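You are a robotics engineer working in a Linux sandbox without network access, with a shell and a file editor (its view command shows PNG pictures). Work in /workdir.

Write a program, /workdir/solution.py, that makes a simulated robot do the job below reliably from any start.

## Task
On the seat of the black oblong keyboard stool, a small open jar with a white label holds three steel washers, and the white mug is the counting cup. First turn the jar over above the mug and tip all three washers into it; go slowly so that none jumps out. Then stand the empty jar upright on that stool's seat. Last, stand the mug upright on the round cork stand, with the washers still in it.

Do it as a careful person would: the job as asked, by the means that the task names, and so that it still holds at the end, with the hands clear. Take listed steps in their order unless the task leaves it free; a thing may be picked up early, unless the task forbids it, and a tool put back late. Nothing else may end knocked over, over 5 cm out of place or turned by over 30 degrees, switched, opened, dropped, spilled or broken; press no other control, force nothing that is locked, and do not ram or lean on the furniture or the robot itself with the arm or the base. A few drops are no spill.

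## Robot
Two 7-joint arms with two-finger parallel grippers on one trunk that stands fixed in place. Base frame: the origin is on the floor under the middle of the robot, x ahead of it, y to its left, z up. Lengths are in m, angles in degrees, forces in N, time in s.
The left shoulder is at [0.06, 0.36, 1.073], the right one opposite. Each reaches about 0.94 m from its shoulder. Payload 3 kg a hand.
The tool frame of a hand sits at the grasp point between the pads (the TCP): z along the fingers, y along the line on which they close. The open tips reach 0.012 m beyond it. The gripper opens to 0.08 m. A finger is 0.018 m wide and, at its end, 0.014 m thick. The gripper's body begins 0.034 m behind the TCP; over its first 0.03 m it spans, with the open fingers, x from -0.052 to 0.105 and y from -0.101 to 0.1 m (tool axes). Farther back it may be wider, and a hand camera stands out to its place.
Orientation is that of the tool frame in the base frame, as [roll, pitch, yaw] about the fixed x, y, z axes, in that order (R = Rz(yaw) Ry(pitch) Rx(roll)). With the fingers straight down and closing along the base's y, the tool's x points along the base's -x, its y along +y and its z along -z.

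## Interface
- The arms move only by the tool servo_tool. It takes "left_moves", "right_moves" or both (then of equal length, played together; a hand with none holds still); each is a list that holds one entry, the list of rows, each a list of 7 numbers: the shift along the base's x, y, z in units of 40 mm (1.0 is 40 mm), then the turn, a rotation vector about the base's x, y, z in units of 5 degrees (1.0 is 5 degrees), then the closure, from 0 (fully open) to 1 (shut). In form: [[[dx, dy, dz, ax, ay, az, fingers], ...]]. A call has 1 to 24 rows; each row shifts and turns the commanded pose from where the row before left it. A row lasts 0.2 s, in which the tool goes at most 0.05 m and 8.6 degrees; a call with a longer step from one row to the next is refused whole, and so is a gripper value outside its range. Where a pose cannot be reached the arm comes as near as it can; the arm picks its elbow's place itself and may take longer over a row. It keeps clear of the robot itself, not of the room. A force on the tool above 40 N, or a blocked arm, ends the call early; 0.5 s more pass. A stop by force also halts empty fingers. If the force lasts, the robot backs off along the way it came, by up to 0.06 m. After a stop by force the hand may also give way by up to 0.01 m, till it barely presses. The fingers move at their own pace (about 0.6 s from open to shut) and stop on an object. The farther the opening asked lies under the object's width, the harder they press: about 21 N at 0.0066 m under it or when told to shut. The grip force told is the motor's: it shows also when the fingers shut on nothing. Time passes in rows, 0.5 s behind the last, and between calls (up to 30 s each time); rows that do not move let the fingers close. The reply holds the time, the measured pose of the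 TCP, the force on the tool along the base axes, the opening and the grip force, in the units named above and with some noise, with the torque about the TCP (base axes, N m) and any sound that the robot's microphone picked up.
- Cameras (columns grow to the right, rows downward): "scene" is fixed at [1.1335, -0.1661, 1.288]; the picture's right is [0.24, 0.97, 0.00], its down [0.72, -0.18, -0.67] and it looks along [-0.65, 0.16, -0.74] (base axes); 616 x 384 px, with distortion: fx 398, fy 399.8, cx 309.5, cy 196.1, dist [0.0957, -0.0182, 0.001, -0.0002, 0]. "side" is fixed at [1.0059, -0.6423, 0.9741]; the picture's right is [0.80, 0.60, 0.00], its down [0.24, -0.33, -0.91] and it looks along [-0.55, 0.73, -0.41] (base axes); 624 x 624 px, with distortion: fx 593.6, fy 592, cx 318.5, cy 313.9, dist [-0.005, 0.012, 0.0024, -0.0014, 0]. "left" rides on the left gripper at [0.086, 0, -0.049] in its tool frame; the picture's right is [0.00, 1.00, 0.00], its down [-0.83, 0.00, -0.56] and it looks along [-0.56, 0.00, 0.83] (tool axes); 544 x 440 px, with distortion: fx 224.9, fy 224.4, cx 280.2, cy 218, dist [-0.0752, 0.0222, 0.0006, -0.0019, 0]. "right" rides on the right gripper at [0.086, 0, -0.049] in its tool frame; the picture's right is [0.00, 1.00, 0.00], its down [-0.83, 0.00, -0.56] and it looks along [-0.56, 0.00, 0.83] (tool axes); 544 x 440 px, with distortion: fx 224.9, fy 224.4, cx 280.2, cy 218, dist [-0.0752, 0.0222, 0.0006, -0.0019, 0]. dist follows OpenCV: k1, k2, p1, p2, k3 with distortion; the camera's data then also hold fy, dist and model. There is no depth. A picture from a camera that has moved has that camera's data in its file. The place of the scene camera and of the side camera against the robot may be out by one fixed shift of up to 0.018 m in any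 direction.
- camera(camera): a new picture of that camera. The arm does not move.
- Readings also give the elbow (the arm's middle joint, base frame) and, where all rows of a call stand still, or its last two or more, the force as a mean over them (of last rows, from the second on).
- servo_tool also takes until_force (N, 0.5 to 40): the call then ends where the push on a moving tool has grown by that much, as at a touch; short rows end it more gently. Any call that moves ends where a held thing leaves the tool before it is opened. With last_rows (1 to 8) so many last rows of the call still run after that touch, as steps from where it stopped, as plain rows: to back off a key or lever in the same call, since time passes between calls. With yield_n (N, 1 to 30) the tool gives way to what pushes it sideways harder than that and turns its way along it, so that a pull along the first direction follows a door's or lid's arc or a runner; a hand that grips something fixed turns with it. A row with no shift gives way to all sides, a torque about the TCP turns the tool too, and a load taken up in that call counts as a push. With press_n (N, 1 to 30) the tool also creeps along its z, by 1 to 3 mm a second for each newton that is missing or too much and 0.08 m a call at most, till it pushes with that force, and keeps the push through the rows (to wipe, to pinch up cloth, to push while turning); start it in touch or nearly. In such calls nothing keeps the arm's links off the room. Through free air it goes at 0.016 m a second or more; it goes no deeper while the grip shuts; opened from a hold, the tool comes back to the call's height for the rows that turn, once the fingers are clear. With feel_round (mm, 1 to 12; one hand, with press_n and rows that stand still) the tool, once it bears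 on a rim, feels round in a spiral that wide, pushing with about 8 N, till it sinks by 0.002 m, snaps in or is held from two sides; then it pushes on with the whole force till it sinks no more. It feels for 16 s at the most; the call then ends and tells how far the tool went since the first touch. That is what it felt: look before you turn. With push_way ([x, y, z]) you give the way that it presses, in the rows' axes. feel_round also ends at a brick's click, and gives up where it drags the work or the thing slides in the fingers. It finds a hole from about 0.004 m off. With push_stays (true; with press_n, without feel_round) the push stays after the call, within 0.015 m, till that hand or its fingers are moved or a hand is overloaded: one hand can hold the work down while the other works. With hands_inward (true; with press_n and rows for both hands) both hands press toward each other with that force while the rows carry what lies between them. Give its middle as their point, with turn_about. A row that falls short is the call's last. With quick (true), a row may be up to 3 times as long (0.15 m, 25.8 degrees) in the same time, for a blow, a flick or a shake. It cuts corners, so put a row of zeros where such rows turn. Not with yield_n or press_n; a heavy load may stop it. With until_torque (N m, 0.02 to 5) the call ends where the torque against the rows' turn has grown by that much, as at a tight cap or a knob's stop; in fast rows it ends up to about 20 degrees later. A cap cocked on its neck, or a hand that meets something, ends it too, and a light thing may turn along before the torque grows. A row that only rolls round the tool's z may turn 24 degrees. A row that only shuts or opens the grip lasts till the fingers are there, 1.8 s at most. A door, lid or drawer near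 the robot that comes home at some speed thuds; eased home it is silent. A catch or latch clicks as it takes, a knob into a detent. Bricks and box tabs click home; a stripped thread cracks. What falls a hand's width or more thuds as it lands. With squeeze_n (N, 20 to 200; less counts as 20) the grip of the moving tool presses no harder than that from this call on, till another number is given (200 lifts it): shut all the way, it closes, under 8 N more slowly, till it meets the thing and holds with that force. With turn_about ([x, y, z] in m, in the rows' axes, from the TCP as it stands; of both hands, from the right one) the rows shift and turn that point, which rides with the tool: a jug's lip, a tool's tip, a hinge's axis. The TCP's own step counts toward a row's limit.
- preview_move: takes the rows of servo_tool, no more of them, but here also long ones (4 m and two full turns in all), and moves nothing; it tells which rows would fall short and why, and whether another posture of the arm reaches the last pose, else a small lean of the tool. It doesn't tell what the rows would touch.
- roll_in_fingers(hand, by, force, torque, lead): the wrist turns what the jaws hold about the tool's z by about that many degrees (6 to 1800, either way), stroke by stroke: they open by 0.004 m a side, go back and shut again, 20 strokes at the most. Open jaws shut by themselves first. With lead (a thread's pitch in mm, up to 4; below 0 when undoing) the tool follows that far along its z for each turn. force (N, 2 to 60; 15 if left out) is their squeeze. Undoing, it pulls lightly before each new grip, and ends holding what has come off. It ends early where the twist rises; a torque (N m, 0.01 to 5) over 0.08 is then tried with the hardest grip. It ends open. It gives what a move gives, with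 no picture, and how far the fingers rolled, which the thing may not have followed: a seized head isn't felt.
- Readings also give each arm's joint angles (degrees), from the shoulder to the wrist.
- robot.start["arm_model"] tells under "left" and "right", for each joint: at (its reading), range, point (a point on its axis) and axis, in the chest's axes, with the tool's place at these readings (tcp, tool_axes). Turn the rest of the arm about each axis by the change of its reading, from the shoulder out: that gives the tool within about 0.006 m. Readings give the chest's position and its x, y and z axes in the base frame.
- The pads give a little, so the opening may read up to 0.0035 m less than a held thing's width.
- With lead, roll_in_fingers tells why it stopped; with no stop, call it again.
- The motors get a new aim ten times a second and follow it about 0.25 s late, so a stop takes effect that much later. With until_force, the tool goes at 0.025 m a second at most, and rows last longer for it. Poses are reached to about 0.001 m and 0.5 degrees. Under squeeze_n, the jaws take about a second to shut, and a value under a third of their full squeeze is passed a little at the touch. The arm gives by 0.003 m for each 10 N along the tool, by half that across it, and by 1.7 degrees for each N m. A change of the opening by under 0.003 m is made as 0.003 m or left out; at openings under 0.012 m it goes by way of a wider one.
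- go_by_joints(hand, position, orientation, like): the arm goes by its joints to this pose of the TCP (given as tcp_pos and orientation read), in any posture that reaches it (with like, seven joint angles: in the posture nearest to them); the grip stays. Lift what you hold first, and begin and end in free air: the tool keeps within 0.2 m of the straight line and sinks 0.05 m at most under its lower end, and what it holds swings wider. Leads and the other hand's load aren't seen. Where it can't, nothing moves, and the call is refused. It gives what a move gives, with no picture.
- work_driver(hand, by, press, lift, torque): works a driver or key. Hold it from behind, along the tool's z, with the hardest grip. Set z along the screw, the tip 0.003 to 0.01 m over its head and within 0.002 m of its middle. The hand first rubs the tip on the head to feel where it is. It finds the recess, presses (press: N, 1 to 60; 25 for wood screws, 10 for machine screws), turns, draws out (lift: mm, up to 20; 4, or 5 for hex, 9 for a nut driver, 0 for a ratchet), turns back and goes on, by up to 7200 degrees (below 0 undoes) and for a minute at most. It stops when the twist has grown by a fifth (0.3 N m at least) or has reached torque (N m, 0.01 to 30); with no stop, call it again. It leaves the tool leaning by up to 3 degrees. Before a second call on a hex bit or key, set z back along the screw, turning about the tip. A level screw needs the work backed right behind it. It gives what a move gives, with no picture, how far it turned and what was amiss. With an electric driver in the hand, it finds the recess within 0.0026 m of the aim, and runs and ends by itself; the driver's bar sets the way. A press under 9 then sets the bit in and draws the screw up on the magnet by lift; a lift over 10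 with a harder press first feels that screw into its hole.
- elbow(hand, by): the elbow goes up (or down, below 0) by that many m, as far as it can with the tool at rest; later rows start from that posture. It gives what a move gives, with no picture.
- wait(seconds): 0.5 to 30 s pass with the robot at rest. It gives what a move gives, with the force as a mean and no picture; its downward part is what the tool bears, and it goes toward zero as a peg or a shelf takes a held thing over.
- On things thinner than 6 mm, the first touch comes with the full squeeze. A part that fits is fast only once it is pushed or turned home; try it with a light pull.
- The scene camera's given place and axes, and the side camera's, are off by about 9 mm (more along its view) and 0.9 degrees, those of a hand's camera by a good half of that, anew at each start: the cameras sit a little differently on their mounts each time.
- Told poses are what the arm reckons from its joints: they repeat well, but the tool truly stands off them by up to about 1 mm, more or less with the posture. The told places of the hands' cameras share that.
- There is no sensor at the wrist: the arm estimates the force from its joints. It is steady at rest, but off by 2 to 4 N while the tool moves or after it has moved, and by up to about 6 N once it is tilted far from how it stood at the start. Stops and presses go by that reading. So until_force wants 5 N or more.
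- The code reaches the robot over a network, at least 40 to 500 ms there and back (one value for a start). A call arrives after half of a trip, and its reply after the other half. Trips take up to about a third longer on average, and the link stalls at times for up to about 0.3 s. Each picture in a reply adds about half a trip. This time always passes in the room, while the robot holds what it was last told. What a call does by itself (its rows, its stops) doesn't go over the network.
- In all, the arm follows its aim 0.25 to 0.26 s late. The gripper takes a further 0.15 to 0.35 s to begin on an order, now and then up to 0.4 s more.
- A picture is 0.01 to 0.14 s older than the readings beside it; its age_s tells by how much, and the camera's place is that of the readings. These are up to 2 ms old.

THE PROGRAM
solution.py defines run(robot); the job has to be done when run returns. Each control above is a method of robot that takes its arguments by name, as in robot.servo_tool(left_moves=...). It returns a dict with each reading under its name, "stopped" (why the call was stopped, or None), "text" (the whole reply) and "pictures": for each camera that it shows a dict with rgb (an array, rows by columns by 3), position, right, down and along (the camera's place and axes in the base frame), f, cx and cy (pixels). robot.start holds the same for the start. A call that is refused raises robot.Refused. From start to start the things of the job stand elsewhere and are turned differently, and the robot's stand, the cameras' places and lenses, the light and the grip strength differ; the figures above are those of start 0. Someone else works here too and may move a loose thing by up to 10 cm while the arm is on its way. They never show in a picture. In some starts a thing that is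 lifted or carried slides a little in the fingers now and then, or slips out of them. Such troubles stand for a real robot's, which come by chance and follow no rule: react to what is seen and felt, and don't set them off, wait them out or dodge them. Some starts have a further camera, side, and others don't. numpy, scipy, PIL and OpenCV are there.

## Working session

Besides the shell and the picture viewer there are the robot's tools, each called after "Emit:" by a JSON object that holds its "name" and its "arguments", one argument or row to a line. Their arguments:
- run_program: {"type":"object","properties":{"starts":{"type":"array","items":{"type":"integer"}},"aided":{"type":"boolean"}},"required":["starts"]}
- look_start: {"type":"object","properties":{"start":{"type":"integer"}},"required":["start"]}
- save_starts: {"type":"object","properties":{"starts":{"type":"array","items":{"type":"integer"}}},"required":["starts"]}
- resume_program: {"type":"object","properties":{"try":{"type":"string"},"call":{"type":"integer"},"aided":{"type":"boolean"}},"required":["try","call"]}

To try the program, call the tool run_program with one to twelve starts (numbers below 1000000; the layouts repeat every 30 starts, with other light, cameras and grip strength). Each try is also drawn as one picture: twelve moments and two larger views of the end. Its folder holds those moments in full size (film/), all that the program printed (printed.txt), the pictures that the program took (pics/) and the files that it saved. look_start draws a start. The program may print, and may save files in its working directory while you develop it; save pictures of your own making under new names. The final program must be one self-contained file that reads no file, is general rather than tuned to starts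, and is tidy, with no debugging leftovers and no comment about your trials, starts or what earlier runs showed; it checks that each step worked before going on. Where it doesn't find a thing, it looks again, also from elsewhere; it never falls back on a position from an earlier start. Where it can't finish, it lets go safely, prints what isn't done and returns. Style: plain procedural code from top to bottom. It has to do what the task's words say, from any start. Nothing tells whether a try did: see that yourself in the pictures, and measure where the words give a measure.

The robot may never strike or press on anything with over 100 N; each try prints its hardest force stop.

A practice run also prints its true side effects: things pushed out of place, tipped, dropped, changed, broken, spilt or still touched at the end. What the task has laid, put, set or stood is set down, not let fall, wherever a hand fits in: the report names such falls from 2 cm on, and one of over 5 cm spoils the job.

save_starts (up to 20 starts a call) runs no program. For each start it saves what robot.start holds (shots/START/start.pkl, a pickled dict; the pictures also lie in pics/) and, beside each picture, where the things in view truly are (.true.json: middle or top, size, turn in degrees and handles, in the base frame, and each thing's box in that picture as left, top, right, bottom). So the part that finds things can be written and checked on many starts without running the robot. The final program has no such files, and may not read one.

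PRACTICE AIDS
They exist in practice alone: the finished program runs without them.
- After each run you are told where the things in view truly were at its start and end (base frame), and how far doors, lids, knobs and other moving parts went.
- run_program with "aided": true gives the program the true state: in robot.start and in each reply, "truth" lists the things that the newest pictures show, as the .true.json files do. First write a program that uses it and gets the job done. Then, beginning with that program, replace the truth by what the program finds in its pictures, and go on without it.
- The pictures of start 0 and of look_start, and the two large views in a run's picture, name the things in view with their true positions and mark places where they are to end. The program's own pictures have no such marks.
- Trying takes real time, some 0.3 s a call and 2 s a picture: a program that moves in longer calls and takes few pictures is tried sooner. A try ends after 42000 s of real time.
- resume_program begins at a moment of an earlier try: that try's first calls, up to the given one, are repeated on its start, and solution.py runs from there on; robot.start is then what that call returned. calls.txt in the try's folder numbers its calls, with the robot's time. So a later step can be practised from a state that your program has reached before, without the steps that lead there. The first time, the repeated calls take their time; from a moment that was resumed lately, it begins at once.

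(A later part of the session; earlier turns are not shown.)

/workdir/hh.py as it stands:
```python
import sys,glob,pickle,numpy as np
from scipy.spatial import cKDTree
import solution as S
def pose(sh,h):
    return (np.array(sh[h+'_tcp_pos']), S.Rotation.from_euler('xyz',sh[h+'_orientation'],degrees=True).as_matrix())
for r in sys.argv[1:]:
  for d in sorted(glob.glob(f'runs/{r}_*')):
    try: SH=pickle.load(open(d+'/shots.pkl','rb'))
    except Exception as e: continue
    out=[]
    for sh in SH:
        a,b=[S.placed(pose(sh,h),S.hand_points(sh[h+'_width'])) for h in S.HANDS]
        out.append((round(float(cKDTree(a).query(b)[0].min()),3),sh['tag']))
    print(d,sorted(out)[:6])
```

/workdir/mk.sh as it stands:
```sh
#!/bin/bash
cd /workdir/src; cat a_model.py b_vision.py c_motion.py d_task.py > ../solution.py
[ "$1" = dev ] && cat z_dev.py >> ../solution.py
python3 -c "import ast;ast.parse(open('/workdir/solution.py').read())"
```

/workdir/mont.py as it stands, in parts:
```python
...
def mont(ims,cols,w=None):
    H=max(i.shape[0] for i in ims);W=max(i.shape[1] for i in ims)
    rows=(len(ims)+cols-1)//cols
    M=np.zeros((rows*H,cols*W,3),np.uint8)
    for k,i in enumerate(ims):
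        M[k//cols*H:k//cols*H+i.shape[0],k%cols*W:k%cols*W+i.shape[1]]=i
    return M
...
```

Emit:
{"name": "run_program", "arguments": {
  "starts": [11,20],
  "aided": true
}}

```text
start 11: the program ran to its end; ended at 155 s after 96 calls; force stops 0; side effects: none; picture: runs/017_start11/film.png
truly, at the start (base frame, m): small jar middle [0.652, -0.16, 0.509], turned -90.0 degrees; mug middle [0.652, -0.071, 0.514], turned -92.0 degrees; washer middle [0.65, -0.16, 0.477], turned -90.0 degrees; stool seat top [0.651, -0.052, 0.468], turned -100.0 degrees; vinyl record middle [0.666, 0.176, 0.48], turned -66.0 degrees
truly, at the end (base frame, m): small jar middle [0.652, -0.185, 0.51], turned -90.0 degrees; mug middle [0.652, -0.071, 0.514], turned -92.0 degrees; washer middle [0.667, -0.049, 0.475], turned -10.0 degrees; washer middle [0.656, -0.073, 0.476], turned -14.0 degrees; washer middle [0.642, -0.057, 0.475], turned -162.0 degrees; stool seat top [0.651, -0.052, 0.468], turned -100.0 degrees; vinyl record middle [0.666, 0.176, 0.48], turned -66.0 degrees; keyboard stool middle [0.651, -0.052, 0.234], turned -100.0 degrees
I see no upright stand here.
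I see no upright stand here.
Not done: standing the mug on the stand.

start 20: the program ran to its end; ended at 188 s after 99 calls; force stops 0; side effects: none; picture: runs/017_start20/film.png
truly, at the start (base frame, m): small jar middle [0.652, -0.16, 0.509], turned -90.0 degrees; mug middle [0.652, -0.071, 0.514], turned -92.0 degrees; washer middle [0.65, -0.16, 0.472], turned -90.0 degrees; washer middle [0.65, -0.16, 0.474], turned -90.0 degrees; washer middle [0.65, -0.16, 0.477], turned -90.0 degrees; stool seat top [0.651, -0.052, 0.468], turned -100.0 degrees; cork record stand middle [0.668, 0.135, 0.474], turned -88.0 degrees
truly, at the end (base frame, m): small jar middle [0.651, -0.183, 0.51], turned -89.0 degrees; mug middle [0.667, 0.122, 0.533], turned -91.0 degrees; washer middle [0.648, 0.139, 0.492], turned 47.0 degrees; washer middle [0.684, 0.132, 0.492], turned 25.0 degrees; washer middle [0.67, 0.157, 0.49], turned -162.0 degrees; stool seat top [0.651, -0.052, 0.468], turned -100.0 degrees; cork record stand middle [0.668, 0.135, 0.474], turned -88.0 degrees; keyboard stool middle [0.651, -0.052, 0.234], turned -100.0 degrees
All done.
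```

```bash
cd /workdir && ./mk.sh && python3 hh.py 017; python3 events.py 017 | cut -c1-170; python3 events.py 014 30 | grep -v "TEXT preview\|reachable" | cut -c1-200; grep -n "picture\|take_mug\|move_mug\|find view" runs/014_start30/log.txt | sed -n 20,70p | cut -c1-170
```

```text
runs/017_start11 [(0.025, '8'), (0.029, '24'), (0.029, '25'), (0.029, '26'), (0.03, '22'), (0.039, '33')]
runs/017_start20 [(0.029, '22'), (0.029, '24'), (0.029, '25'), (0.029, '26'), (0.034, '8'), (0.054, '28')]
017_start11 bc [1.07, 0.07, 0.07] ws [0.66, 0.2] mug [ 1.1 -1.   0.5] jar [ 0.5 -0.7 -0.1]
      70.4 TEXT servo_tool 44 heard: thud
      124.0 find view:left stand reach=0.130 -> None
      126.1 find view:left stand reach=0.200 -> None
      128.2 find view:left stand reach=0.200 -> None
      130.7 find view:left stand reach=0.200 -> None
      132.9 find view:left stand reach=0.200 -> None
      135.2 find view:left stand reach=0.200 -> None
      135.2 inspect left stand height=0.270 -> None
      139.4 find view:left stand reach=0.130 -> None
      141.4 find view:left stand reach=0.200 -> None
      143.5 find view:left stand reach=0.200 -> None
      147.3 find view:left stand reach=0.200 -> None
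      149.6 find view:left stand reach=0.200 -> None
      151.8 find view:left stand reach=0.200 -> None
      151.8 inspect left stand height=0.270 -> None
017_start20 bc [1.08, 0.05, 0.05] ws [0.72, 0.22] mug [ 0.5 -1.7  0.4] jar [-0.  -1.4  0.3] stand [-0.4 -1.6  0.9]
      84.3 TEXT servo_tool 44 heard: thud
014_start30 bc [1.04, 0.08, 0.1] ws [0.46, 0.21] mug [-0.   0.5 -0.2] jar [-0.8  0.4 -1.4] stand [ 0.5  1.3 -0.4]
      36.1 choose_pinch left P -> None
      36.1 move_mug left P -> False
      43.1 take_mug right [55,78,1,0.023] -> False
      88.0 TEXT servo_tool 83 heard: thud
      113.4 slid right [-5. -0.  1.]
49:25.2    find view:left jar -> P[0.6577, -0.1116, 0.5369]z[0.02, 0.02, 1.0]
51:25.2    find view:left jar -> P[0.6597, -0.109, 0.5347]z[0.04, -0.0, 1.0]
53:25.2    find view:right jar -> P[0.6514, -0.1088, 0.5333]z[0.0, -0.0, 1.0]
55:25.2    find view:right jar -> P[0.6503, -0.1082, 0.532]z[0.01, -0.0, 1.0]
57:25.2    find view:right jar -> P[0.6521, -0.1077, 0.5317]z[0.05, 0.03, 1.0]
59:25.2    find view:left stand -> P[0.6588, 0.1847, 0.4828]z[0.01, -0.02, 1.0]
61:25.2    find view:right stand -> P[0.6686, 0.1769, 0.4841]z[0.02, 0.06, 1.0]
63:25.2    find view:left stand -> P[0.6721, 0.183, 0.4854]z[-0.03, -0.01, 1.0]
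65:25.2    find view:left stand -> P[0.6688, 0.1809, 0.4854]z[-0.04, 0.06, 1.0]
67:25.2    find view:left stand -> P[0.6718, 0.1851, 0.4838]z[-0.04, 0.05, 1.0]
69:25.2    find view:right stand -> P[0.6631, 0.182, 0.4832]z[0.0, 0.08, 1.0]
71:25.2    find view:right stand -> P[0.6618, 0.1838, 0.4817]z[0.01, 0.1, 0.99]
73:25.2    find view:right stand -> P[0.6657, 0.1885, 0.4783]z[0.01, 0.07, 1.0]
79:30.6 picture 8 left
80:30.6    find view:left mug reach=0.130 -> P[0.6527, -0.0038, 0.5618]z[0.02, -0.03, 1.0]
87:33.8 picture 9 right
88:33.8    find view:right jar reach=0.130 -> P[0.6526, -0.1095, 0.5357]z[0.05, 0.0, 1.0]
122:36.1  move_mug  left P[0.7298, -0.0664, 0.5566]z[0.15, -0.0, 0.99] -> False
138:43.1 picture 10 right
139:43.1    find view:right mug -> P[0.6822, 0.0672, 0.5632]z[0.03, -0.05, 1.0]
142:43.1  take_mug  right [55,78,1,0.023] -> False
147:46.4  move_mug  right P[0.7298, -0.0664, 0.5566]z[0.15, -0.0, 0.99] -> True
156:52.7 picture 11 left
157:52.7    find view:left mug reach=0.130 -> P[0.683, 0.0678, 0.5626]z[0.01, -0.02, 1.0]
161:54.4 picture 12 left
162:54.4    find view:left mug reach=0.130 -> P[0.683, 0.0679, 0.5626]z[0.02, -0.03, 1.0]
169:57.6 picture 13 right
170:57.6    find view:right jar reach=0.130 -> P[0.6525, -0.1097, 0.536]z[0.05, 0.0, 1.0]
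186:60.9 picture 14 right
187:60.9    find view:right jar -> P[0.6522, -0.1101, 0.5358]z[0.05, 0.02, 1.0]
190:60.9 picture 15 left
191:60.9    find view:left mug -> P[0.6829, 0.0683, 0.5626]z[0.02, -0.03, 1.0]
196:63.1 picture 16 right
197:63.1    find view:right jar -> P[0.6519, -0.1103, 0.5348]z[0.06, 0.02, 1.0]
202:66.7 picture 17 right
203:66.7    find view:right jar -> P[0.6523, -0.1099, 0.5342]z[0.06, 0.01, 1.0]
212:70.5 picture 18 right
224:75.3 picture 19 right
227:75.3 picture 20 left
228:75.3    find view:left mug -> P[0.6828, 0.0684, 0.5627]z[0.02, -0.03, 1.0]
234:82.3 picture 21 left
235:82.3    find view:left mug -> P[0.6829, 0.0684, 0.5628]z[0.02, -0.02, 1.0]
248:109.1 picture 22 left
249:109.1    find view:left mug -> P[0.6827, 0.0684, 0.5628]z[0.02, -0.03, 1.0]
256:109.1 picture 23 right
261:113.4 picture 24 right
267:116.7 picture 25 right
278:125.0 picture 26 left
279:125.0    find view:left mug reach=0.130 -> P[0.6832, 0.0678, 0.5625]z[0.03, -0.04, 1.0]
286:129.0 picture 27 right
287:129.0    find view:right jar reach=0.130 -> P[0.6547, -0.1103, 0.5358]z[0.03, -0.0, 1.0]
```

View /workdir/runs/017_start20/film.png

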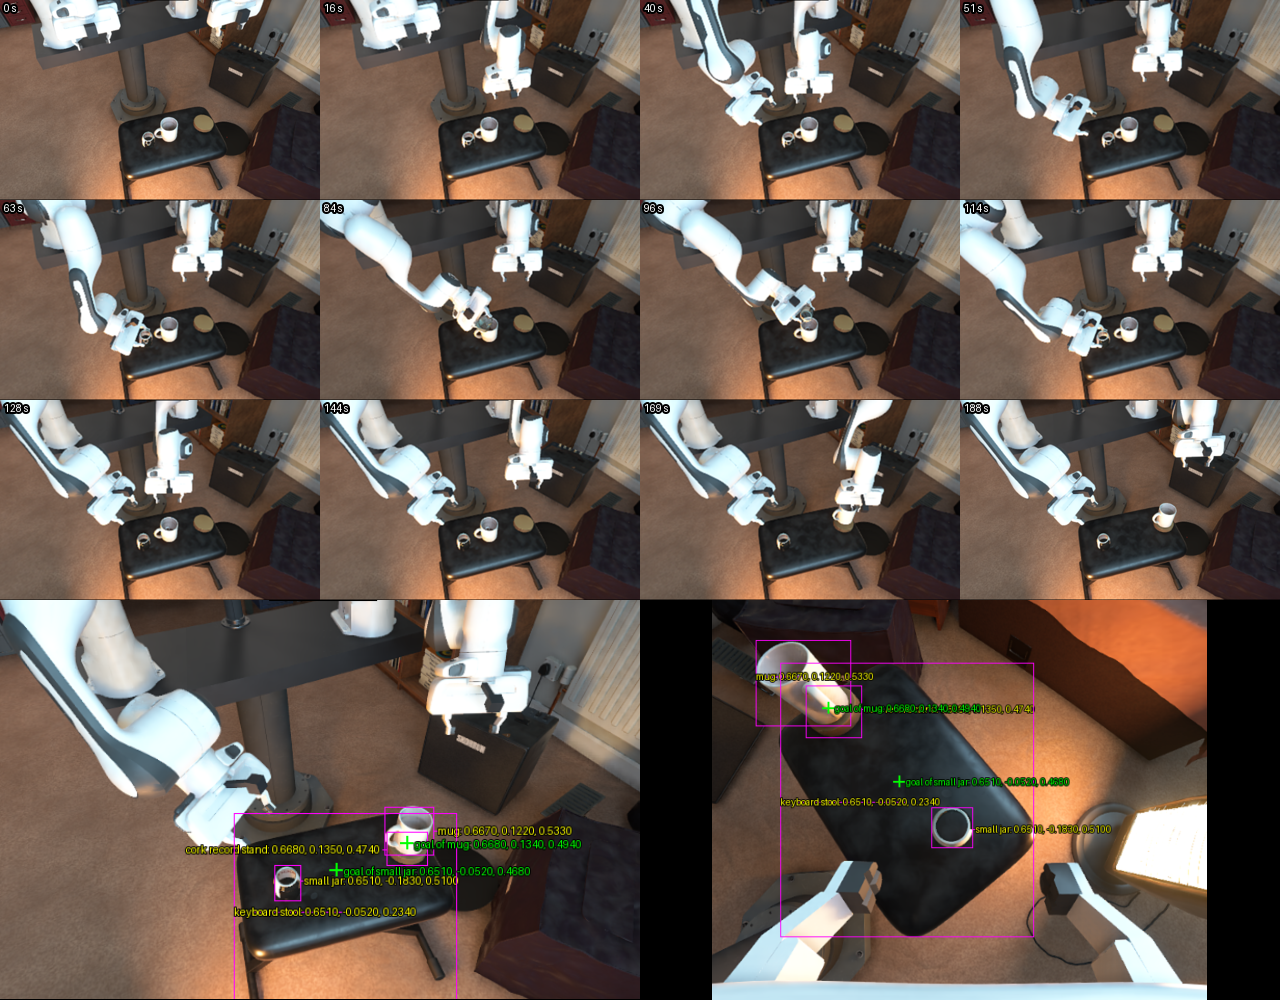

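```bash
cd /workdir && python3 - <<'EOF'
import glob,json,collections
for d in sorted(glob.glob('shots/*'),key=lambda s:int(s.split('/')[1])):
    names={}
    for f in glob.glob(d+'/pics/*.true.json'):
        T=json.load(open(f))
        T=T if isinstance(T,list) else T.get('things',T)
        for t in T: names[t['name']]=t
    extra={n:(t.get('centre') or t.get('top')) for n,t in names.items() if n not in('small jar','mug','washer','stool seat','keyboard stool')}
    print(d,extra)
EOF
```

```text
shots/0 {'cork record stand': [0.668, 0.181, 0.474]}
shots/1 {'cork record stand': [0.668, 0.084, 0.474]}
shots/2 {'cork record stand': [0.667, 0.133, 0.474]}
shots/3 {'cork record stand': [0.668, 0.186, 0.474]}
shots/4 {'cork record stand': [0.667, 0.088, 0.474]}
shots/5 {'cork record stand': [0.667, 0.135, 0.474]}
shots/6 {'cork record stand': [0.667, 0.19, 0.473]}
shots/7 {'cork record stand': [0.668, 0.086, 0.474]}
shots/8 {'cork record stand': [0.667, 0.136, 0.474]}
shots/9 {'cork record stand': [0.667, 0.183, 0.474]}
shots/10 {'cork record stand': [0.667, 0.087, 0.474]}
shots/11 {'vinyl record': [0.666, 0.176, 0.48]}
shots/12 {'cork record stand': [0.667, 0.183, 0.474]}
shots/13 {'cork record stand': [0.667, 0.083, 0.474]}
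shots/14 {'cork record stand': [0.668, 0.138, 0.474]}
shots/15 {'cork record stand': [0.668, 0.182, 0.474]}
shots/16 {'cork record stand': [0.667, 0.084, 0.474]}
shots/17 {'cork record stand': [0.668, 0.132, 0.474]}
shots/18 {'cork record stand': [0.667, 0.137, 0.474]}
shots/19 {'cork record stand': [0.667, 0.134, 0.474]}
shots/20 {'cork record stand': [0.668, 0.135, 0.474]}
shots/21 {'cork record stand': [0.668, 0.134, 0.474]}
shots/22 {'cork record stand': [0.667, 0.134, 0.474]}
shots/23 {'cork record stand': [0.668, 0.134, 0.474]}
shots/24 {'cork record stand': [0.667, 0.137, 0.474]}
shots/25 {'cork record stand': [0.667, 0.134, 0.474]}
shots/26 {'cork record stand': [0.668, 0.132, 0.474]}
shots/27 {'cork record stand': [0.668, 0.134, 0.474]}
shots/28 {'cork record stand': [0.667, 0.131, 0.474]}
shots/29 {'cork record stand': [0.668, 0.132, 0.474]}
shots/30 {'cork record stand': [0.667, 0.185, 0.474]}
shots/31 {'cork record stand': [0.667, 0.084, 0.474]}
shots/32 {'cork record stand': [0.668, 0.132, 0.474]}
shots/33 {'cork record stand': [0.667, 0.184, 0.474]}
shots/35 {'cork record stand': [0.668, 0.132, 0.474]}
shots/41 {'cork record stand': [0.667, 0.134, 0.474]}
shots/71 {'cork record stand': [0.667, 0.136, 0.474]}
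shots/101 {'cork record stand': [0.667, 0.131, 0.474]}
shots/131 {'cork record stand': [0.668, 0.14, 0.473]}
```

Emit:
{"name": "save_starts", "arguments": {
  "starts": [900,901,902,903,904,905,906,907,908,909,910,911,912,913,914,915,916,917,918,919]
}}

```text
shots/900: start.pkl, pics/000_scene.true.json, pics/000_right.true.json, pics/000_left.true.json, pics/000_side.true.json
shots/901: start.pkl, pics/000_scene.true.json, pics/000_right.true.json, pics/000_left.true.json, pics/000_side.true.json
start 902: the simulator could not run this start; take another
shots/903: start.pkl, pics/000_scene.true.json, pics/000_right.true.json, pics/000_left.true.json, pics/000_side.true.json
shots/904: start.pkl, pics/000_scene.true.json, pics/000_right.true.json, pics/000_left.true.json, pics/000_side.true.json
shots/905: start.pkl, pics/000_scene.true.json, pics/000_right.true.json, pics/000_left.true.json, pics/000_side.true.json
shots/906: start.pkl, pics/000_scene.true.json, pics/000_right.true.json, pics/000_left.true.json, pics/000_side.true.json
shots/907: start.pkl, pics/000_scene.true.json, pics/000_right.true.json, pics/000_left.true.json, pics/000_side.true.json
shots/908: start.pkl, pics/000_scene.true.json, pics/000_right.true.json, pics/000_left.true.json, pics/000_side.true.json
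shots/909: start.pkl, pics/000_scene.true.json, pics/000_right.true.json, pics/000_left.true.json, pics/000_side.true.json
shots/910: start.pkl, pics/000_scene.true.json, pics/000_right.true.json, pics/000_left.true.json, pics/000_side.true.json
shots/911: start.pkl, pics/000_scene.true.json, pics/000_right.true.json, pics/000_left.true.json, pics/000_side.true.json
shots/912: start.pkl, pics/000_scene.true.json, pics/000_right.true.json, pics/000_left.true.json, pics/000_side.true.json
shots/913: start.pkl, pics/000_scene.true.json, pics/000_right.true.json, pics/000_left.true.json, pics/000_side.true.json
shots/914: start.pkl, pics/000_scene.true.json, pics/000_right.true.json, pics/000_left.true.json, pics/000_side.true.json
shots/915: start.pkl, pics/000_scene.true.json, pics/000_right.true.json, pics/000_left.true.json, pics/000_side.true.json
shots/916: start.pkl, pics/000_scene.true.json, pics/000_right.true.json, pics/000_left.true.json, pics/000_side.true.json
shots/917: start.pkl, pics/000_scene.true.json, pics/000_right.true.json, pics/000_left.true.json, pics/000_side.true.json
shots/918: start.pkl, pics/000_scene.true.json, pics/000_right.true.json, pics/000_left.true.json, pics/000_side.true.json
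shots/919: start.pkl, pics/000_scene.true.json, pics/000_right.true.json, pics/000_left.true.json, pics/000_side.true.json
```

```bash
cd /workdir && python3 - <<'EOF'
import glob,json,collections
from PIL import Image, ImageDraw
ds=sorted(glob.glob('shots/9??'))
ims=[]
for d in ds+['shots/11']:
    names={}
    for f in glob.glob(d+'/pics/*.true.json'):
        T=json.load(open(f))
        T=T if isinstance(T,list) else T.get('things',T)
        for t in T: names[t['name']]=t
    extra={n:(t.get('centre') or t.get('top')) for n,t in names.items() if n not in('washer','stool seat','keyboard stool')}
    print(d,extra)
    im=Image.open(d+'/pics/000_scene.png').convert('RGB').resize((385,240)); ImageDraw.Draw(im).text((3,3),d); ims.append(im)
M=Image.new('RGB',(385*4,240*5))
for i,im in enumerate(ims): M.paste(im,(385*(i%4),240*(i//4)))
M.save('v/m.png')
print(json.dumps([t for t in json.load(open('shots/11/pics/000_scene.true.json')) if 'vinyl' in t['name']]))
print(json.dumps([t for t in json.load(open('shots/20/pics/000_scene.true.json')) if 'cork' in t['name']]))
EOF
```

```text
shots/900 {'small jar': [0.652, -0.11, 0.509], 'mug': [0.652, -0.021, 0.514], 'cork record stand': [0.667, 0.183, 0.474]}
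shots/901 {'small jar': [0.652, -0.21, 0.509], 'mug': [0.652, -0.121, 0.514], 'cork record stand': [0.667, 0.087, 0.474]}
shots/903 {'small jar': [0.652, -0.11, 0.509], 'mug': [0.652, -0.021, 0.514], 'cork record stand': [0.666, 0.186, 0.474]}
shots/904 {'small jar': [0.652, -0.21, 0.509], 'mug': [0.652, -0.121, 0.514], 'cork record stand': [0.668, 0.086, 0.474]}
shots/905 {'small jar': [0.652, -0.16, 0.509], 'mug': [0.652, -0.071, 0.514], 'cork record stand': [0.667, 0.137, 0.474]}
shots/906 {'small jar': [0.652, -0.11, 0.509], 'mug': [0.652, -0.021, 0.514], 'cork record stand': [0.667, 0.187, 0.474]}
shots/907 {'small jar': [0.652, -0.21, 0.509], 'mug': [0.652, -0.121, 0.514], 'cork record stand': [0.667, 0.083, 0.474]}
shots/908 {'small jar': [0.652, -0.16, 0.509], 'mug': [0.652, -0.071, 0.514], 'cork record stand': [0.667, 0.134, 0.474]}
shots/909 {'small jar': [0.652, -0.11, 0.509], 'mug': [0.652, -0.021, 0.514], 'cork record stand': [0.668, 0.184, 0.474]}
shots/910 {'small jar': [0.652, -0.21, 0.509], 'mug': [0.652, -0.121, 0.514], 'cork record stand': [0.668, 0.082, 0.474]}
shots/911 {'small jar': [0.652, -0.16, 0.509], 'mug': [0.652, -0.071, 0.514], 'cork record stand': [0.667, 0.134, 0.474]}
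shots/912 {'small jar': [0.652, -0.11, 0.509], 'mug': [0.652, -0.021, 0.514], 'cork record stand': [0.668, 0.181, 0.474]}
shots/913 {'small jar': [0.652, -0.21, 0.509], 'mug': [0.652, -0.121, 0.514], 'cork record stand': [0.668, 0.085, 0.474]}
shots/914 {'small jar': [0.652, -0.16, 0.509], 'mug': [0.652, -0.071, 0.514], 'cork record stand': [0.668, 0.132, 0.474]}
shots/915 {'small jar': [0.652, -0.11, 0.509], 'mug': [0.652, -0.021, 0.514], 'cork record stand': [0.668, 0.187, 0.474]}
shots/916 {'small jar': [0.652, -0.21, 0.509], 'mug': [0.652, -0.121, 0.514], 'cork record stand': [0.667, 0.089, 0.473]}
shots/917 {'small jar': [0.652, -0.16, 0.509], 'mug': [0.652, -0.071, 0.514], 'cork record stand': [0.667, 0.135, 0.474]}
shots/918 {'small jar': [0.652, -0.16, 0.509], 'mug': [0.652, -0.071, 0.514], 'cork record stand': [0.667, 0.134, 0.474]}
shots/919 {'small jar': [0.652, -0.16, 0.509], 'mug': [0.652, -0.071, 0.514], 'cork record stand': [0.667, 0.135, 0.474]}
shots/11 {'small jar': [0.652, -0.16, 0.509], 'mug': [0.652, -0.071, 0.514], 'vinyl record': [0.666, 0.176, 0.48]}Traceback (most recent call last):
  File "<stdin>", line 17, in <module>
TypeError: string indices must be integers, not 'str'
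```

View /workdir/v/m.png

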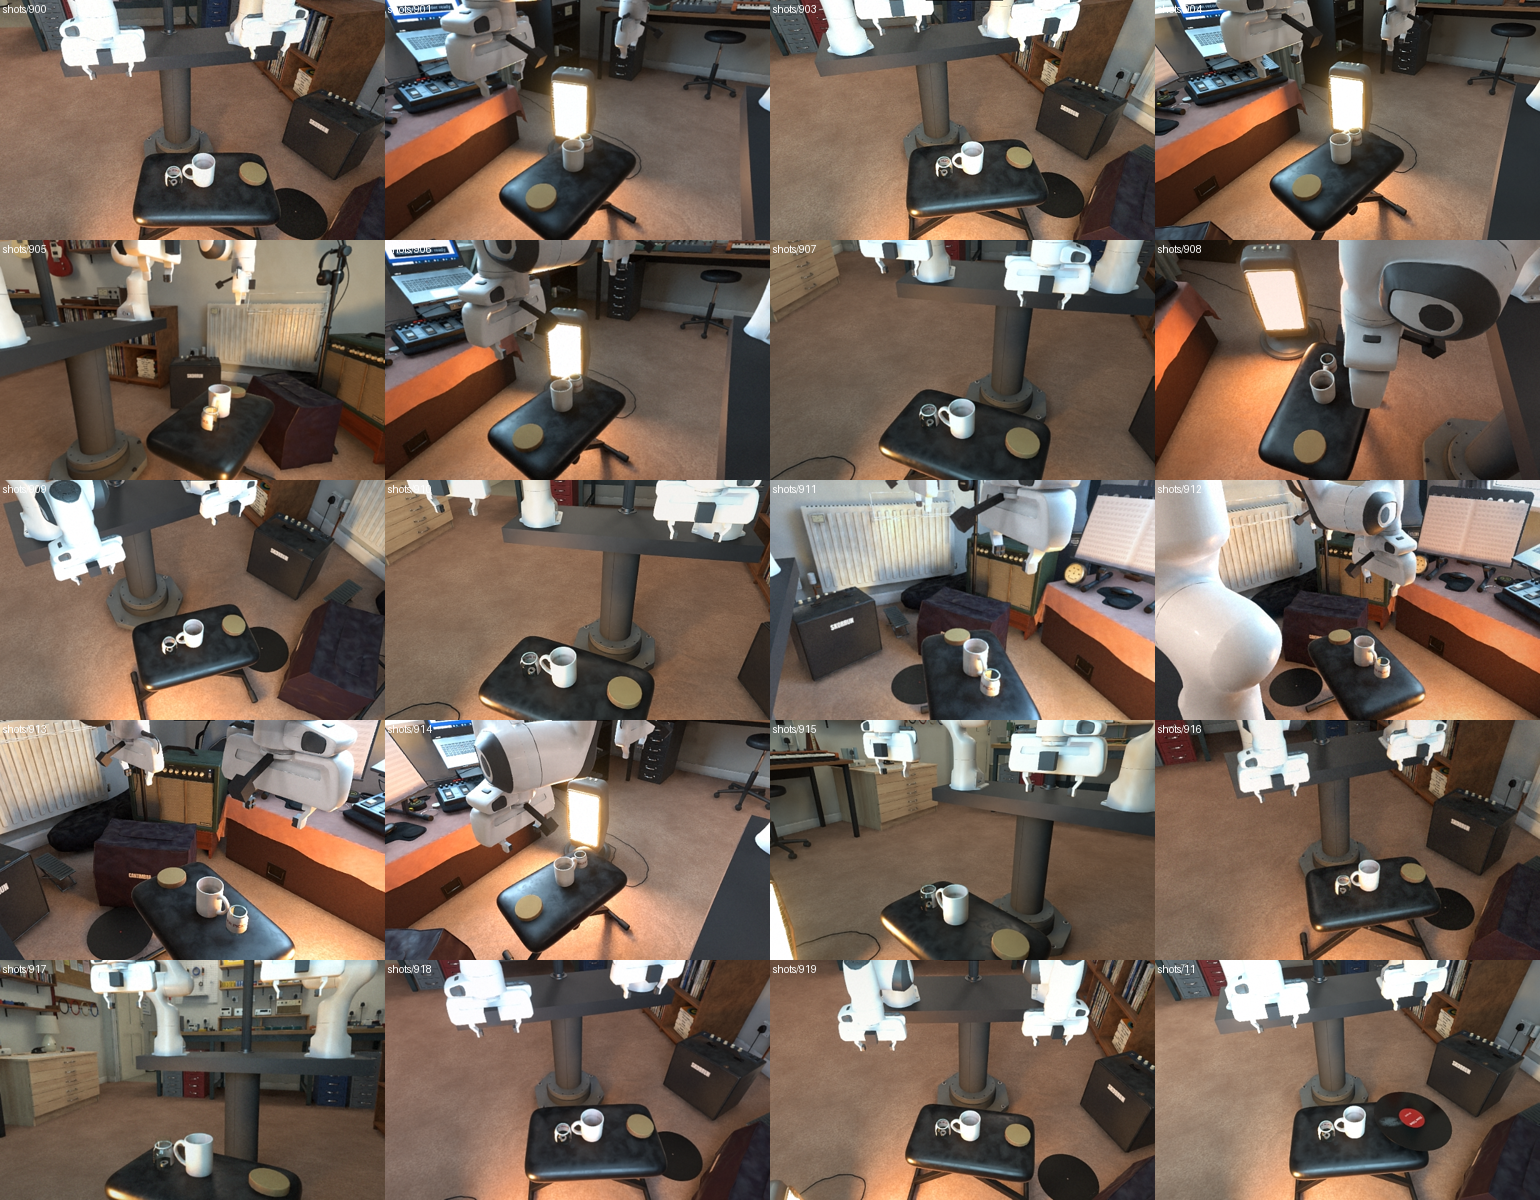

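```bash
cd /workdir && ./mk.sh && (python3 -m pyflakes solution.py 2>&1 | head); python3 - <<'EOF'
import ast,re
s=open('/workdir/solution.py').read(); t=ast.parse(s)
names=[n.name for n in t.body if isinstance(n,ast.FunctionDef)]
for n in t.body:
    if isinstance(n,ast.Assign):
        for x in ast.walk(n.targets[0]):
            if isinstance(x,ast.Name): names.append(x.id)
print('unused:',[n for n in names if len(re.findall(r'\b'+n+r'\b',s))<2])
print('long:',[i+1 for i,l in enumerate(s.split('\n')) if len(l)>120], 'truth' in s, 'open(' in s)
EOF
md5sum solution.py
```

```text
python3.13: No module named pyflakes
unused: ['run']
long: [] False False
597c6673053496f80d88b8ca7ed4836d  solution.py
```

Emit:
{"name": "run_program", "arguments": {
  "starts": [200,211,222,233,244,255,266,277,288,299,310,321]
}}

```text
start 200: the program ran to its end; ended at 140 s after 99 calls; force stops 0; side effects: none; picture: runs/019_start200/film.png
truly, at the start (base frame, m): small jar middle [0.652, -0.16, 0.509], turned -90.0 degrees; mug middle [0.652, -0.071, 0.514], turned -92.0 degrees; washer middle [0.65, -0.16, 0.472], turned -90.0 degrees; washer middle [0.65, -0.16, 0.474], turned -90.0 degrees; washer middle [0.65, -0.16, 0.477], turned -90.0 degrees; stool seat top [0.651, -0.052, 0.468], turned -100.0 degrees; cork record stand middle [0.667, 0.132, 0.474], turned -91.0 degrees
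truly, at the end (base frame, m): small jar middle [0.65, -0.185, 0.51], turned -86.0 degrees; mug middle [0.668, 0.118, 0.533], turned -93.0 degrees; washer middle [0.661, 0.142, 0.495], turned 147.0 degrees; washer middle [0.674, 0.132, 0.495], turned 170.0 degrees; washer middle [0.677, 0.135, 0.492], turned 122.0 degrees; stool seat top [0.651, -0.052, 0.468], turned -100.0 degrees; cork record stand middle [0.667, 0.132, 0.474], turned -91.0 degrees; keyboard stool middle [0.651, -0.052, 0.234], turned -100.0 degrees
All done.

start 211: the program ran to its end; ended at 157 s after 99 calls; force stops 0; side effects: none; picture: runs/019_start211/film.png
truly, at the start (base frame, m): small jar middle [0.652, -0.21, 0.509], turned -90.0 degrees; mug middle [0.652, -0.121, 0.514], turned -92.0 degrees; washer middle [0.65, -0.21, 0.472], turned -90.0 degrees; washer middle [0.65, -0.21, 0.474], turned -90.0 degrees; washer middle [0.65, -0.21, 0.477], turned -90.0 degrees; stool seat top [0.651, -0.102, 0.468], turned -100.0 degrees; cork record stand middle [0.667, 0.086, 0.474], turned -91.0 degrees
truly, at the end (base frame, m): small jar middle [0.65, -0.24, 0.509], turned -90.0 degrees; mug middle [0.665, 0.073, 0.532], turned -93.0 degrees; washer middle [0.655, 0.073, 0.494], turned 103.0 degrees; washer middle [0.663, 0.093, 0.493], turned 163.0 degrees; washer middle [0.668, 0.108, 0.49], turned -86.0 degrees; stool seat top [0.651, -0.102, 0.468], turned -100.0 degrees; cork record stand middle [0.667, 0.086, 0.474], turned -91.0 degrees; keyboard stool middle [0.651, -0.102, 0.234], turned -100.0 degrees
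All done.

start 222: the program ran to its end; ended at 190 s after 130 calls; force stops 0; side effects: none; picture: runs/019_start222/film.png
truly, at the start (base frame, m): small jar middle [0.652, -0.11, 0.509], turned -90.0 degrees; mug middle [0.652, -0.021, 0.514], turned -92.0 degrees; washer middle [0.65, -0.11, 0.477], turned -90.0 degrees; stool seat top [0.651, -0.002, 0.468], turned -100.0 degrees; cork record stand middle [0.667, 0.186, 0.474], turned -89.0 degrees
truly, at the end (base frame, m): small jar middle [0.648, -0.139, 0.51], turned -106.0 degrees; mug middle [0.665, 0.172, 0.532], turned -93.0 degrees; washer middle [0.645, 0.192, 0.492], turned -10.0 degrees; washer middle [0.668, 0.202, 0.491], turned -110.0 degrees; washer middle [0.656, 0.179, 0.494], turned -135.0 degrees; stool seat top [0.651, -0.002, 0.468], turned -100.0 degrees; cork record stand middle [0.667, 0.186, 0.474], turned -89.0 degrees; keyboard stool middle [0.651, -0.002, 0.234], turned -100.0 degrees
truly, parts that move: stool clamp knob turns from 0 (shut) to 360 (open) degrees: 360 at the start, 360 to 360 on the way, 360 at the end
The jar has slipped out of the fingers.
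All done.

start 233: the program ran to its end; ended at 172 s after 119 calls; force stops 0; side effects: none; picture: runs/019_start233/film.png
truly, at the start (base frame, m): small jar middle [0.652, -0.16, 0.509], turned -90.0 degrees; mug middle [0.652, -0.071, 0.514], turned -92.0 degrees; washer middle [0.65, -0.16, 0.477], turned -90.0 degrees; stool seat top [0.651, -0.052, 0.468], turned -100.0 degrees; cork record stand middle [0.666, 0.135, 0.474], turned -93.0 degrees
truly, at the end (base frame, m): small jar middle [0.648, -0.19, 0.509], turned -85.0 degrees; mug middle [0.664, 0.124, 0.532], turned -102.0 degrees; washer middle [0.675, 0.137, 0.492], turned 172.0 degrees; washer middle [0.683, 0.142, 0.494], turned -46.0 degrees; washer middle [0.654, 0.141, 0.493], turned 129.0 degrees; stool seat top [0.651, -0.052, 0.468], turned -100.0 degrees; cork record stand middle [0.667, 0.138, 0.474], turned -95.0 degrees; keyboard stool middle [0.651, -0.052, 0.234], turned -100.0 degrees
All done.

start 244: the program ran to its end; ended at 136 s after 99 calls; force stops 0; side effects: none; picture: runs/019_start244/film.png
truly, at the start (base frame, m): small jar middle [0.652, -0.21, 0.509], turned -90.0 degrees; mug middle [0.652, -0.121, 0.514], turned -92.0 degrees; washer middle [0.65, -0.21, 0.472], turned -90.0 degrees; washer middle [0.65, -0.21, 0.474], turned -90.0 degrees; washer middle [0.65, -0.21, 0.477], turned -90.0 degrees; stool seat top [0.651, -0.102, 0.468], turned -100.0 degrees; cork record stand middle [0.668, 0.087, 0.474], turned -89.0 degrees
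truly, at the end (base frame, m): small jar middle [0.652, -0.233, 0.51], turned -90.0 degrees; mug middle [0.668, 0.074, 0.532], turned -91.0 degrees; washer middle [0.659, 0.093, 0.492], turned 29.0 degrees; washer middle [0.684, 0.074, 0.493], turned -140.0 degrees; washer middle [0.671, 0.097, 0.493], turned -156.0 degrees; stool seat top [0.651, -0.102, 0.468], turned -100.0 degrees; cork record stand middle [0.668, 0.087, 0.474], turned -89.0 degrees; keyboard stool middle [0.651, -0.102, 0.234], turned -100.0 degrees
All done.

start 255: the program ran to its end; ended at 138 s after 99 calls; force stops 0; side effects: none; picture: runs/019_start255/film.png
truly, at the start (base frame, m): small jar middle [0.652, -0.11, 0.509], turned -90.0 degrees; mug middle [0.652, -0.021, 0.514], turned -92.0 degrees; washer middle [0.65, -0.11, 0.472], turned -90.0 degrees; washer middle [0.65, -0.11, 0.474], turned -90.0 degrees; washer middle [0.65, -0.11, 0.477], turned -90.0 degrees; cork record stand middle [0.667, 0.187, 0.474], turned -93.0 degrees
truly, at the end (base frame, m): small jar middle [0.649, -0.141, 0.509], turned -90.0 degrees; mug middle [0.666, 0.173, 0.532], turned -92.0 degrees; washer middle [0.665, 0.203, 0.493], turned 155.0 degrees; washer middle [0.659, 0.195, 0.491], turned 114.0 degrees; washer middle [0.663, 0.182, 0.495], turned -142.0 degrees; stool seat top [0.651, -0.002, 0.468], turned -100.0 degrees; cork record stand middle [0.667, 0.187, 0.474], turned -93.0 degrees; keyboard stool middle [0.651, -0.002, 0.234], turned -100.0 degrees
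All done.

start 266: the program ran to its end; ended at 133 s after 99 calls; force stops 0; side effects: none; picture: runs/019_start266/film.png
truly, at the start (base frame, m): small jar middle [0.652, -0.16, 0.509], turned -90.0 degrees; mug middle [0.652, -0.071, 0.514], turned -92.0 degrees; washer middle [0.65, -0.16, 0.477], turned -90.0 degrees; stool seat top [0.651, -0.052, 0.468], turned -100.0 degrees; cork record stand middle [0.668, 0.133, 0.474], turned -88.0 degrees
truly, at the end (base frame, m): small jar middle [0.65, -0.182, 0.51], turned -86.0 degrees; mug middle [0.668, 0.12, 0.533], turned -89.0 degrees; washer middle [0.654, 0.132, 0.494], turned 84.0 degrees; washer middle [0.667, 0.144, 0.493], turned 131.0 degrees; washer middle [0.688, 0.14, 0.492], turned 133.0 degrees; stool seat top [0.651, -0.052, 0.468], turned -100.0 degrees; cork record stand middle [0.668, 0.133, 0.474], turned -88.0 degrees; keyboard stool middle [0.651, -0.052, 0.234], turned -100.0 degrees
All done.

start 277: the program ran to its end; ended at 135 s after 99 calls; force stops 0; side effects: none; picture: runs/019_start277/film.png
truly, at the start (base frame, m): small jar middle [0.652, -0.21, 0.509], turned -90.0 degrees; mug middle [0.652, -0.121, 0.514], turned -92.0 degrees; washer middle [0.65, -0.21, 0.472], turned -90.0 degrees; washer middle [0.65, -0.21, 0.474], turned -90.0 degrees; washer middle [0.65, -0.21, 0.477], turned -90.0 degrees; stool seat top [0.651, -0.102, 0.468], turned -100.0 degrees; cork record stand middle [0.668, 0.082, 0.474], turned -89.0 degrees
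truly, at the end (base frame, m): small jar middle [0.648, -0.239, 0.51], turned -90.0 degrees; mug middle [0.668, 0.067, 0.533], turned -91.0 degrees; washer middle [0.685, 0.068, 0.496], turned 135.0 degrees; washer middle [0.679, 0.077, 0.494], turned 143.0 degrees; washer middle [0.657, 0.08, 0.492], turned 141.0 degrees; stool seat top [0.651, -0.102, 0.468], turned -100.0 degrees; cork record stand middle [0.668, 0.082, 0.474], turned -89.0 degrees; keyboard stool middle [0.651, -0.102, 0.234], turned -100.0 degrees
truly, parts that move: stool clamp knob turns from 0 (shut) to 360 (open) degrees: 360 at the start, 360 to 360 on the way, 360 at the end
All done.

start 288: the program ran to its end; ended at 134 s after 96 calls; force stops 0; side effects: none; picture: runs/019_start288/film.png
truly, at the start (base frame, m): small jar middle [0.652, -0.16, 0.509], turned -90.0 degrees; mug middle [0.652, -0.071, 0.514], turned -92.0 degrees; washer middle [0.65, -0.16, 0.477], turned -90.0 degrees; stool seat top [0.651, -0.052, 0.468], turned -100.0 degrees
truly, at the end (base frame, m): small jar middle [0.649, -0.19, 0.509], turned -89.0 degrees; mug middle [0.652, -0.071, 0.514], turned -92.0 degrees; washer middle [0.633, -0.054, 0.478], turned 122.0 degrees; washer middle [0.645, -0.039, 0.475], turned 172.0 degrees; washer middle [0.637, -0.066, 0.475], turned 122.0 degrees; stool seat top [0.651, -0.052, 0.468], turned -100.0 degrees; vinyl record middle [0.667, 0.178, 0.48], turned -67.0 degrees; keyboard stool middle [0.651, -0.052, 0.234], turned -100.0 degrees
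I see no upright stand here.
I see no upright stand here.
Not done: standing the mug on the stand.

start 299: the program ran to its end; ended at 165 s after 99 calls; force stops 0; side effects: none; picture: runs/019_start299/film.png
truly, at the start (base frame, m): small jar middle [0.652, -0.16, 0.509], turned -90.0 degrees; mug middle [0.652, -0.071, 0.514], turned -92.0 degrees; washer middle [0.65, -0.16, 0.472], turned -90.0 degrees; washer middle [0.65, -0.16, 0.474], turned -90.0 degrees; washer middle [0.65, -0.16, 0.477], turned -90.0 degrees; stool seat top [0.651, -0.052, 0.468], turned -100.0 degrees; cork record stand middle [0.667, 0.135, 0.474], turned -89.0 degrees
truly, at the end (base frame, m): small jar middle [0.65, -0.19, 0.51], turned -90.0 degrees; mug middle [0.666, 0.122, 0.532], turned -91.0 degrees; washer middle [0.645, 0.159, 0.501], turned -120.0 degrees; washer middle [0.642, 0.15, 0.501], turned -88.0 degrees; washer middle [0.657, 0.142, 0.492], turned -169.0 degrees; stool seat top [0.651, -0.052, 0.468], turned -100.0 degrees; cork record stand middle [0.667, 0.135, 0.474], turned -89.0 degrees; keyboard stool middle [0.651, -0.052, 0.234], turned -100.0 degrees
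All done.

start 310: the program ran to its end; ended at 117 s after 75 calls; force stops 0; side effects: pick jar tipped; picture: runs/019_start310/film.png
truly, at the start (base frame, m): small jar middle [0.652, -0.21, 0.509], turned -90.0 degrees; mug middle [0.652, -0.121, 0.514], turned -92.0 degrees; washer middle [0.65, -0.21, 0.477], turned -90.0 degrees; cork record stand middle [0.668, 0.085, 0.474], turned -87.0 degrees
truly, at the end (base frame, m): small jar middle [1.36, -0.329, 0.029], turned -33.0 degrees; mug middle [0.652, -0.121, 0.514], turned -92.0 degrees; washer middle [0.649, -0.123, 0.477], turned -122.0 degrees; washer middle [0.645, -0.087, 0.475], turned 113.0 degrees; washer middle [0.656, -0.123, 0.475], turned -39.0 degrees; stool seat top [0.651, -0.102, 0.468], turned -100.0 degrees; cork record stand middle [0.668, 0.085, 0.474], turned -87.0 degrees; keyboard stool middle [0.651, -0.102, 0.234], turned -100.0 degrees
I see no upright jar here.
Not done: tipping the washers into the mug; standing the empty jar on the seat; standing the mug on the stand.

start 321: the program ran to its end; ended at 158 s after 103 calls; force stops 0; side effects: none; picture: runs/019_start321/film.png
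truly, at the start (base frame, m): small jar middle [0.652, -0.16, 0.509], turned -90.0 degrees; mug middle [0.652, -0.071, 0.514], turned -92.0 degrees; washer middle [0.65, -0.16, 0.477], turned -90.0 degrees; stool seat top [0.651, -0.052, 0.468], turned -100.0 degrees; cork record stand middle [0.667, 0.13, 0.474], turned -90.0 degrees
truly, at the end (base frame, m): small jar middle [0.606, -0.203, 0.508], turned -91.0 degrees; mug middle [0.667, 0.117, 0.533], turned -91.0 degrees; washer middle [0.655, 0.146, 0.491], turned -16.0 degrees; washer middle [0.677, 0.138, 0.494], turned -165.0 degrees; washer middle [0.672, 0.121, 0.495], turned 125.0 degrees; stool seat top [0.651, -0.052, 0.468], turned -100.0 degrees; cork record stand middle [0.667, 0.13, 0.474], turned -90.0 degrees; keyboard stool middle [0.651, -0.052, 0.234], turned -100.0 degrees
All done.
```

View /workdir/runs/019_start310/film.png

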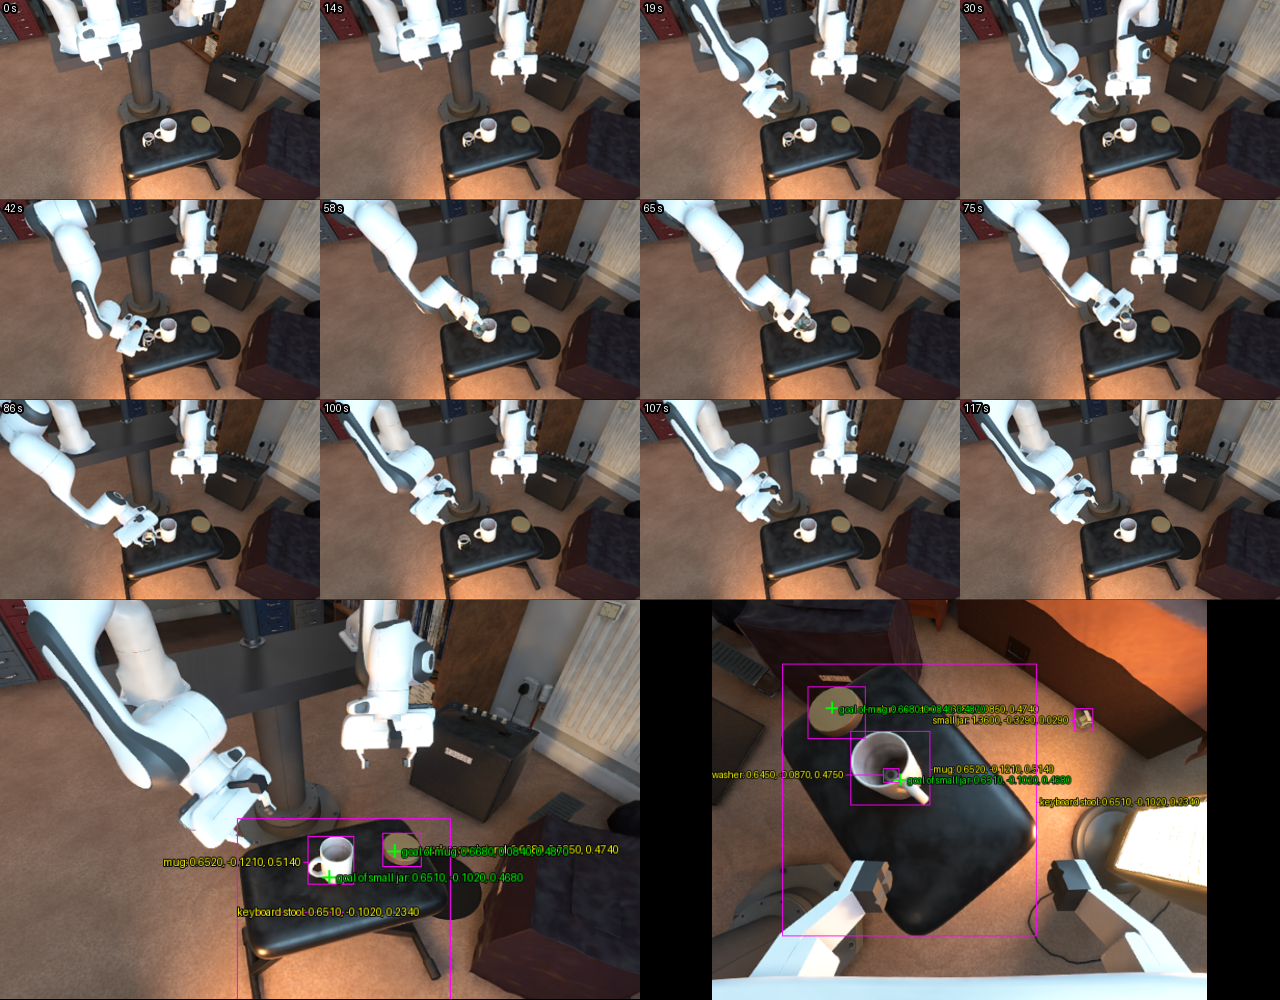

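```bash
cd /workdir && sed -n 40,80p runs/019_start310/calls.txt | paste -sd'|' ; ls runs/019_start310/pics | grep png | paste -sd' '; ls runs/019_start310/film; cat mont.py | head -30
```

```text
40 58.0 s servo_tool|41 58.9 s servo_tool|42 59.0 s camera|43 64.6 s servo_tool|44 70.0 s servo_tool|45 73.1 s servo_tool|46 75.2 s wait|47 80.7 s servo_tool|48 85.5 s servo_tool|49 85.6 s camera|50 86.3 s preview_move|51 86.5 s camera|52 90.4 s servo_tool|53 90.5 s camera|54 93.7 s servo_tool|55 93.8 s camera|56 95.4 s servo_tool|57 98.2 s servo_tool|58 99.8 s servo_tool|59 101.5 s servo_tool|60 101.6 s camera|61 103.4 s servo_tool|62 104.8 s servo_tool|63 105.0 s camera|64 106.6 s servo_tool|65 106.8 s camera|66 108.3 s servo_tool|67 108.4 s camera|68 110.3 s servo_tool|69 110.5 s camera|70 112.2 s servo_tool|71 112.3 s camera|72 114.0 s servo_tool|73 114.1 s camera|74 115.7 s servo_tool|75 116.5 s servo_tool
000_left.png 000_right.png 000_scene.png 000_side.png 001_left.png 002_right.png 006_left.png 008_left.png 010_left.png 015_right.png 018_right.png 020_right.png 025_left.png 028_right.png 033_right.png 034_left.png 036_right.png 039_right.png 042_right.png 046_right.png 047_left.png 051_left.png 062_left.png 065_right.png 067_right.png 070_right.png 076_left.png 079_right.png 082_right.png 084_right.png 086_right.png 088_right.png 091_right.png
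00_0s.png
01_14s.png
02_19s.png
03_30s.png
04_42s.png
05_58s.png
06_65s.png
07_75s.png
08_86s.png
09_100s.png
10_107s.png
11_117s.png
import pickle,sys,numpy as np,cv2
def mont(ims,cols,w=None):
    H=max(i.shape[0] for i in ims);W=max(i.shape[1] for i in ims)
    rows=(len(ims)+cols-1)//cols
    M=np.zeros((rows*H,cols*W,3),np.uint8)
    for k,i in enumerate(ims):
        M[k//cols*H:k//cols*H+i.shape[0],k%cols*W:k%cols*W+i.shape[1]]=i
    return M
if __name__=='__main__':
    cam=sys.argv[1]; a,b=int(sys.argv[2]),int(sys.argv[3])
    ims=[]
    for s in range(a,b):
        d=pickle.load(open(f'shots/{s}/start.pkl','rb'))
        if cam in d['pictures']:
            im=d['pictures'][cam]['rgb'][...,::-1].copy()
            cv2.putText(im,str(s),(5,25),0,0.9,(0,255,0),2); ims.append(im)
    cv2.imwrite('v/m.png',mont(ims,3))
```

```bash
cd /workdir && python3 - <<'EOF'
import cv2,json
from mont import mont
d='runs/019_start310/pics/'
ims=[]
for n in ['070_right','076_left','079_right','082_right','084_right','028_right']:
    im=cv2.imread(d+n+'.png'); cv2.putText(im,n,(5,25),0,0.8,(0,255,0),2); ims.append(im)
    j=json.load(open(d+n+'.json')); print(n,{k:j[k] for k in j if k in('position','age_s')})
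cv2.imwrite('v/m.png',mont(ims,3))
EOF
```

```text
070_right {'position': [0.639, -0.2595, 0.6077], 'age_s': 0.049}
076_left {'position': [0.654, -0.1025, 0.7415], 'age_s': 0.021}
079_right {'position': [0.653, -0.2362, 0.7151], 'age_s': 0.039}
082_right {'position': [0.6529, -0.2362, 0.8149], 'age_s': 0.037}
084_right {'position': [0.6532, -0.1557, 0.7851], 'age_s': 0.02}
028_right {'position': [0.6538, -0.2099, 0.7155], 'age_s': 0.033}
```

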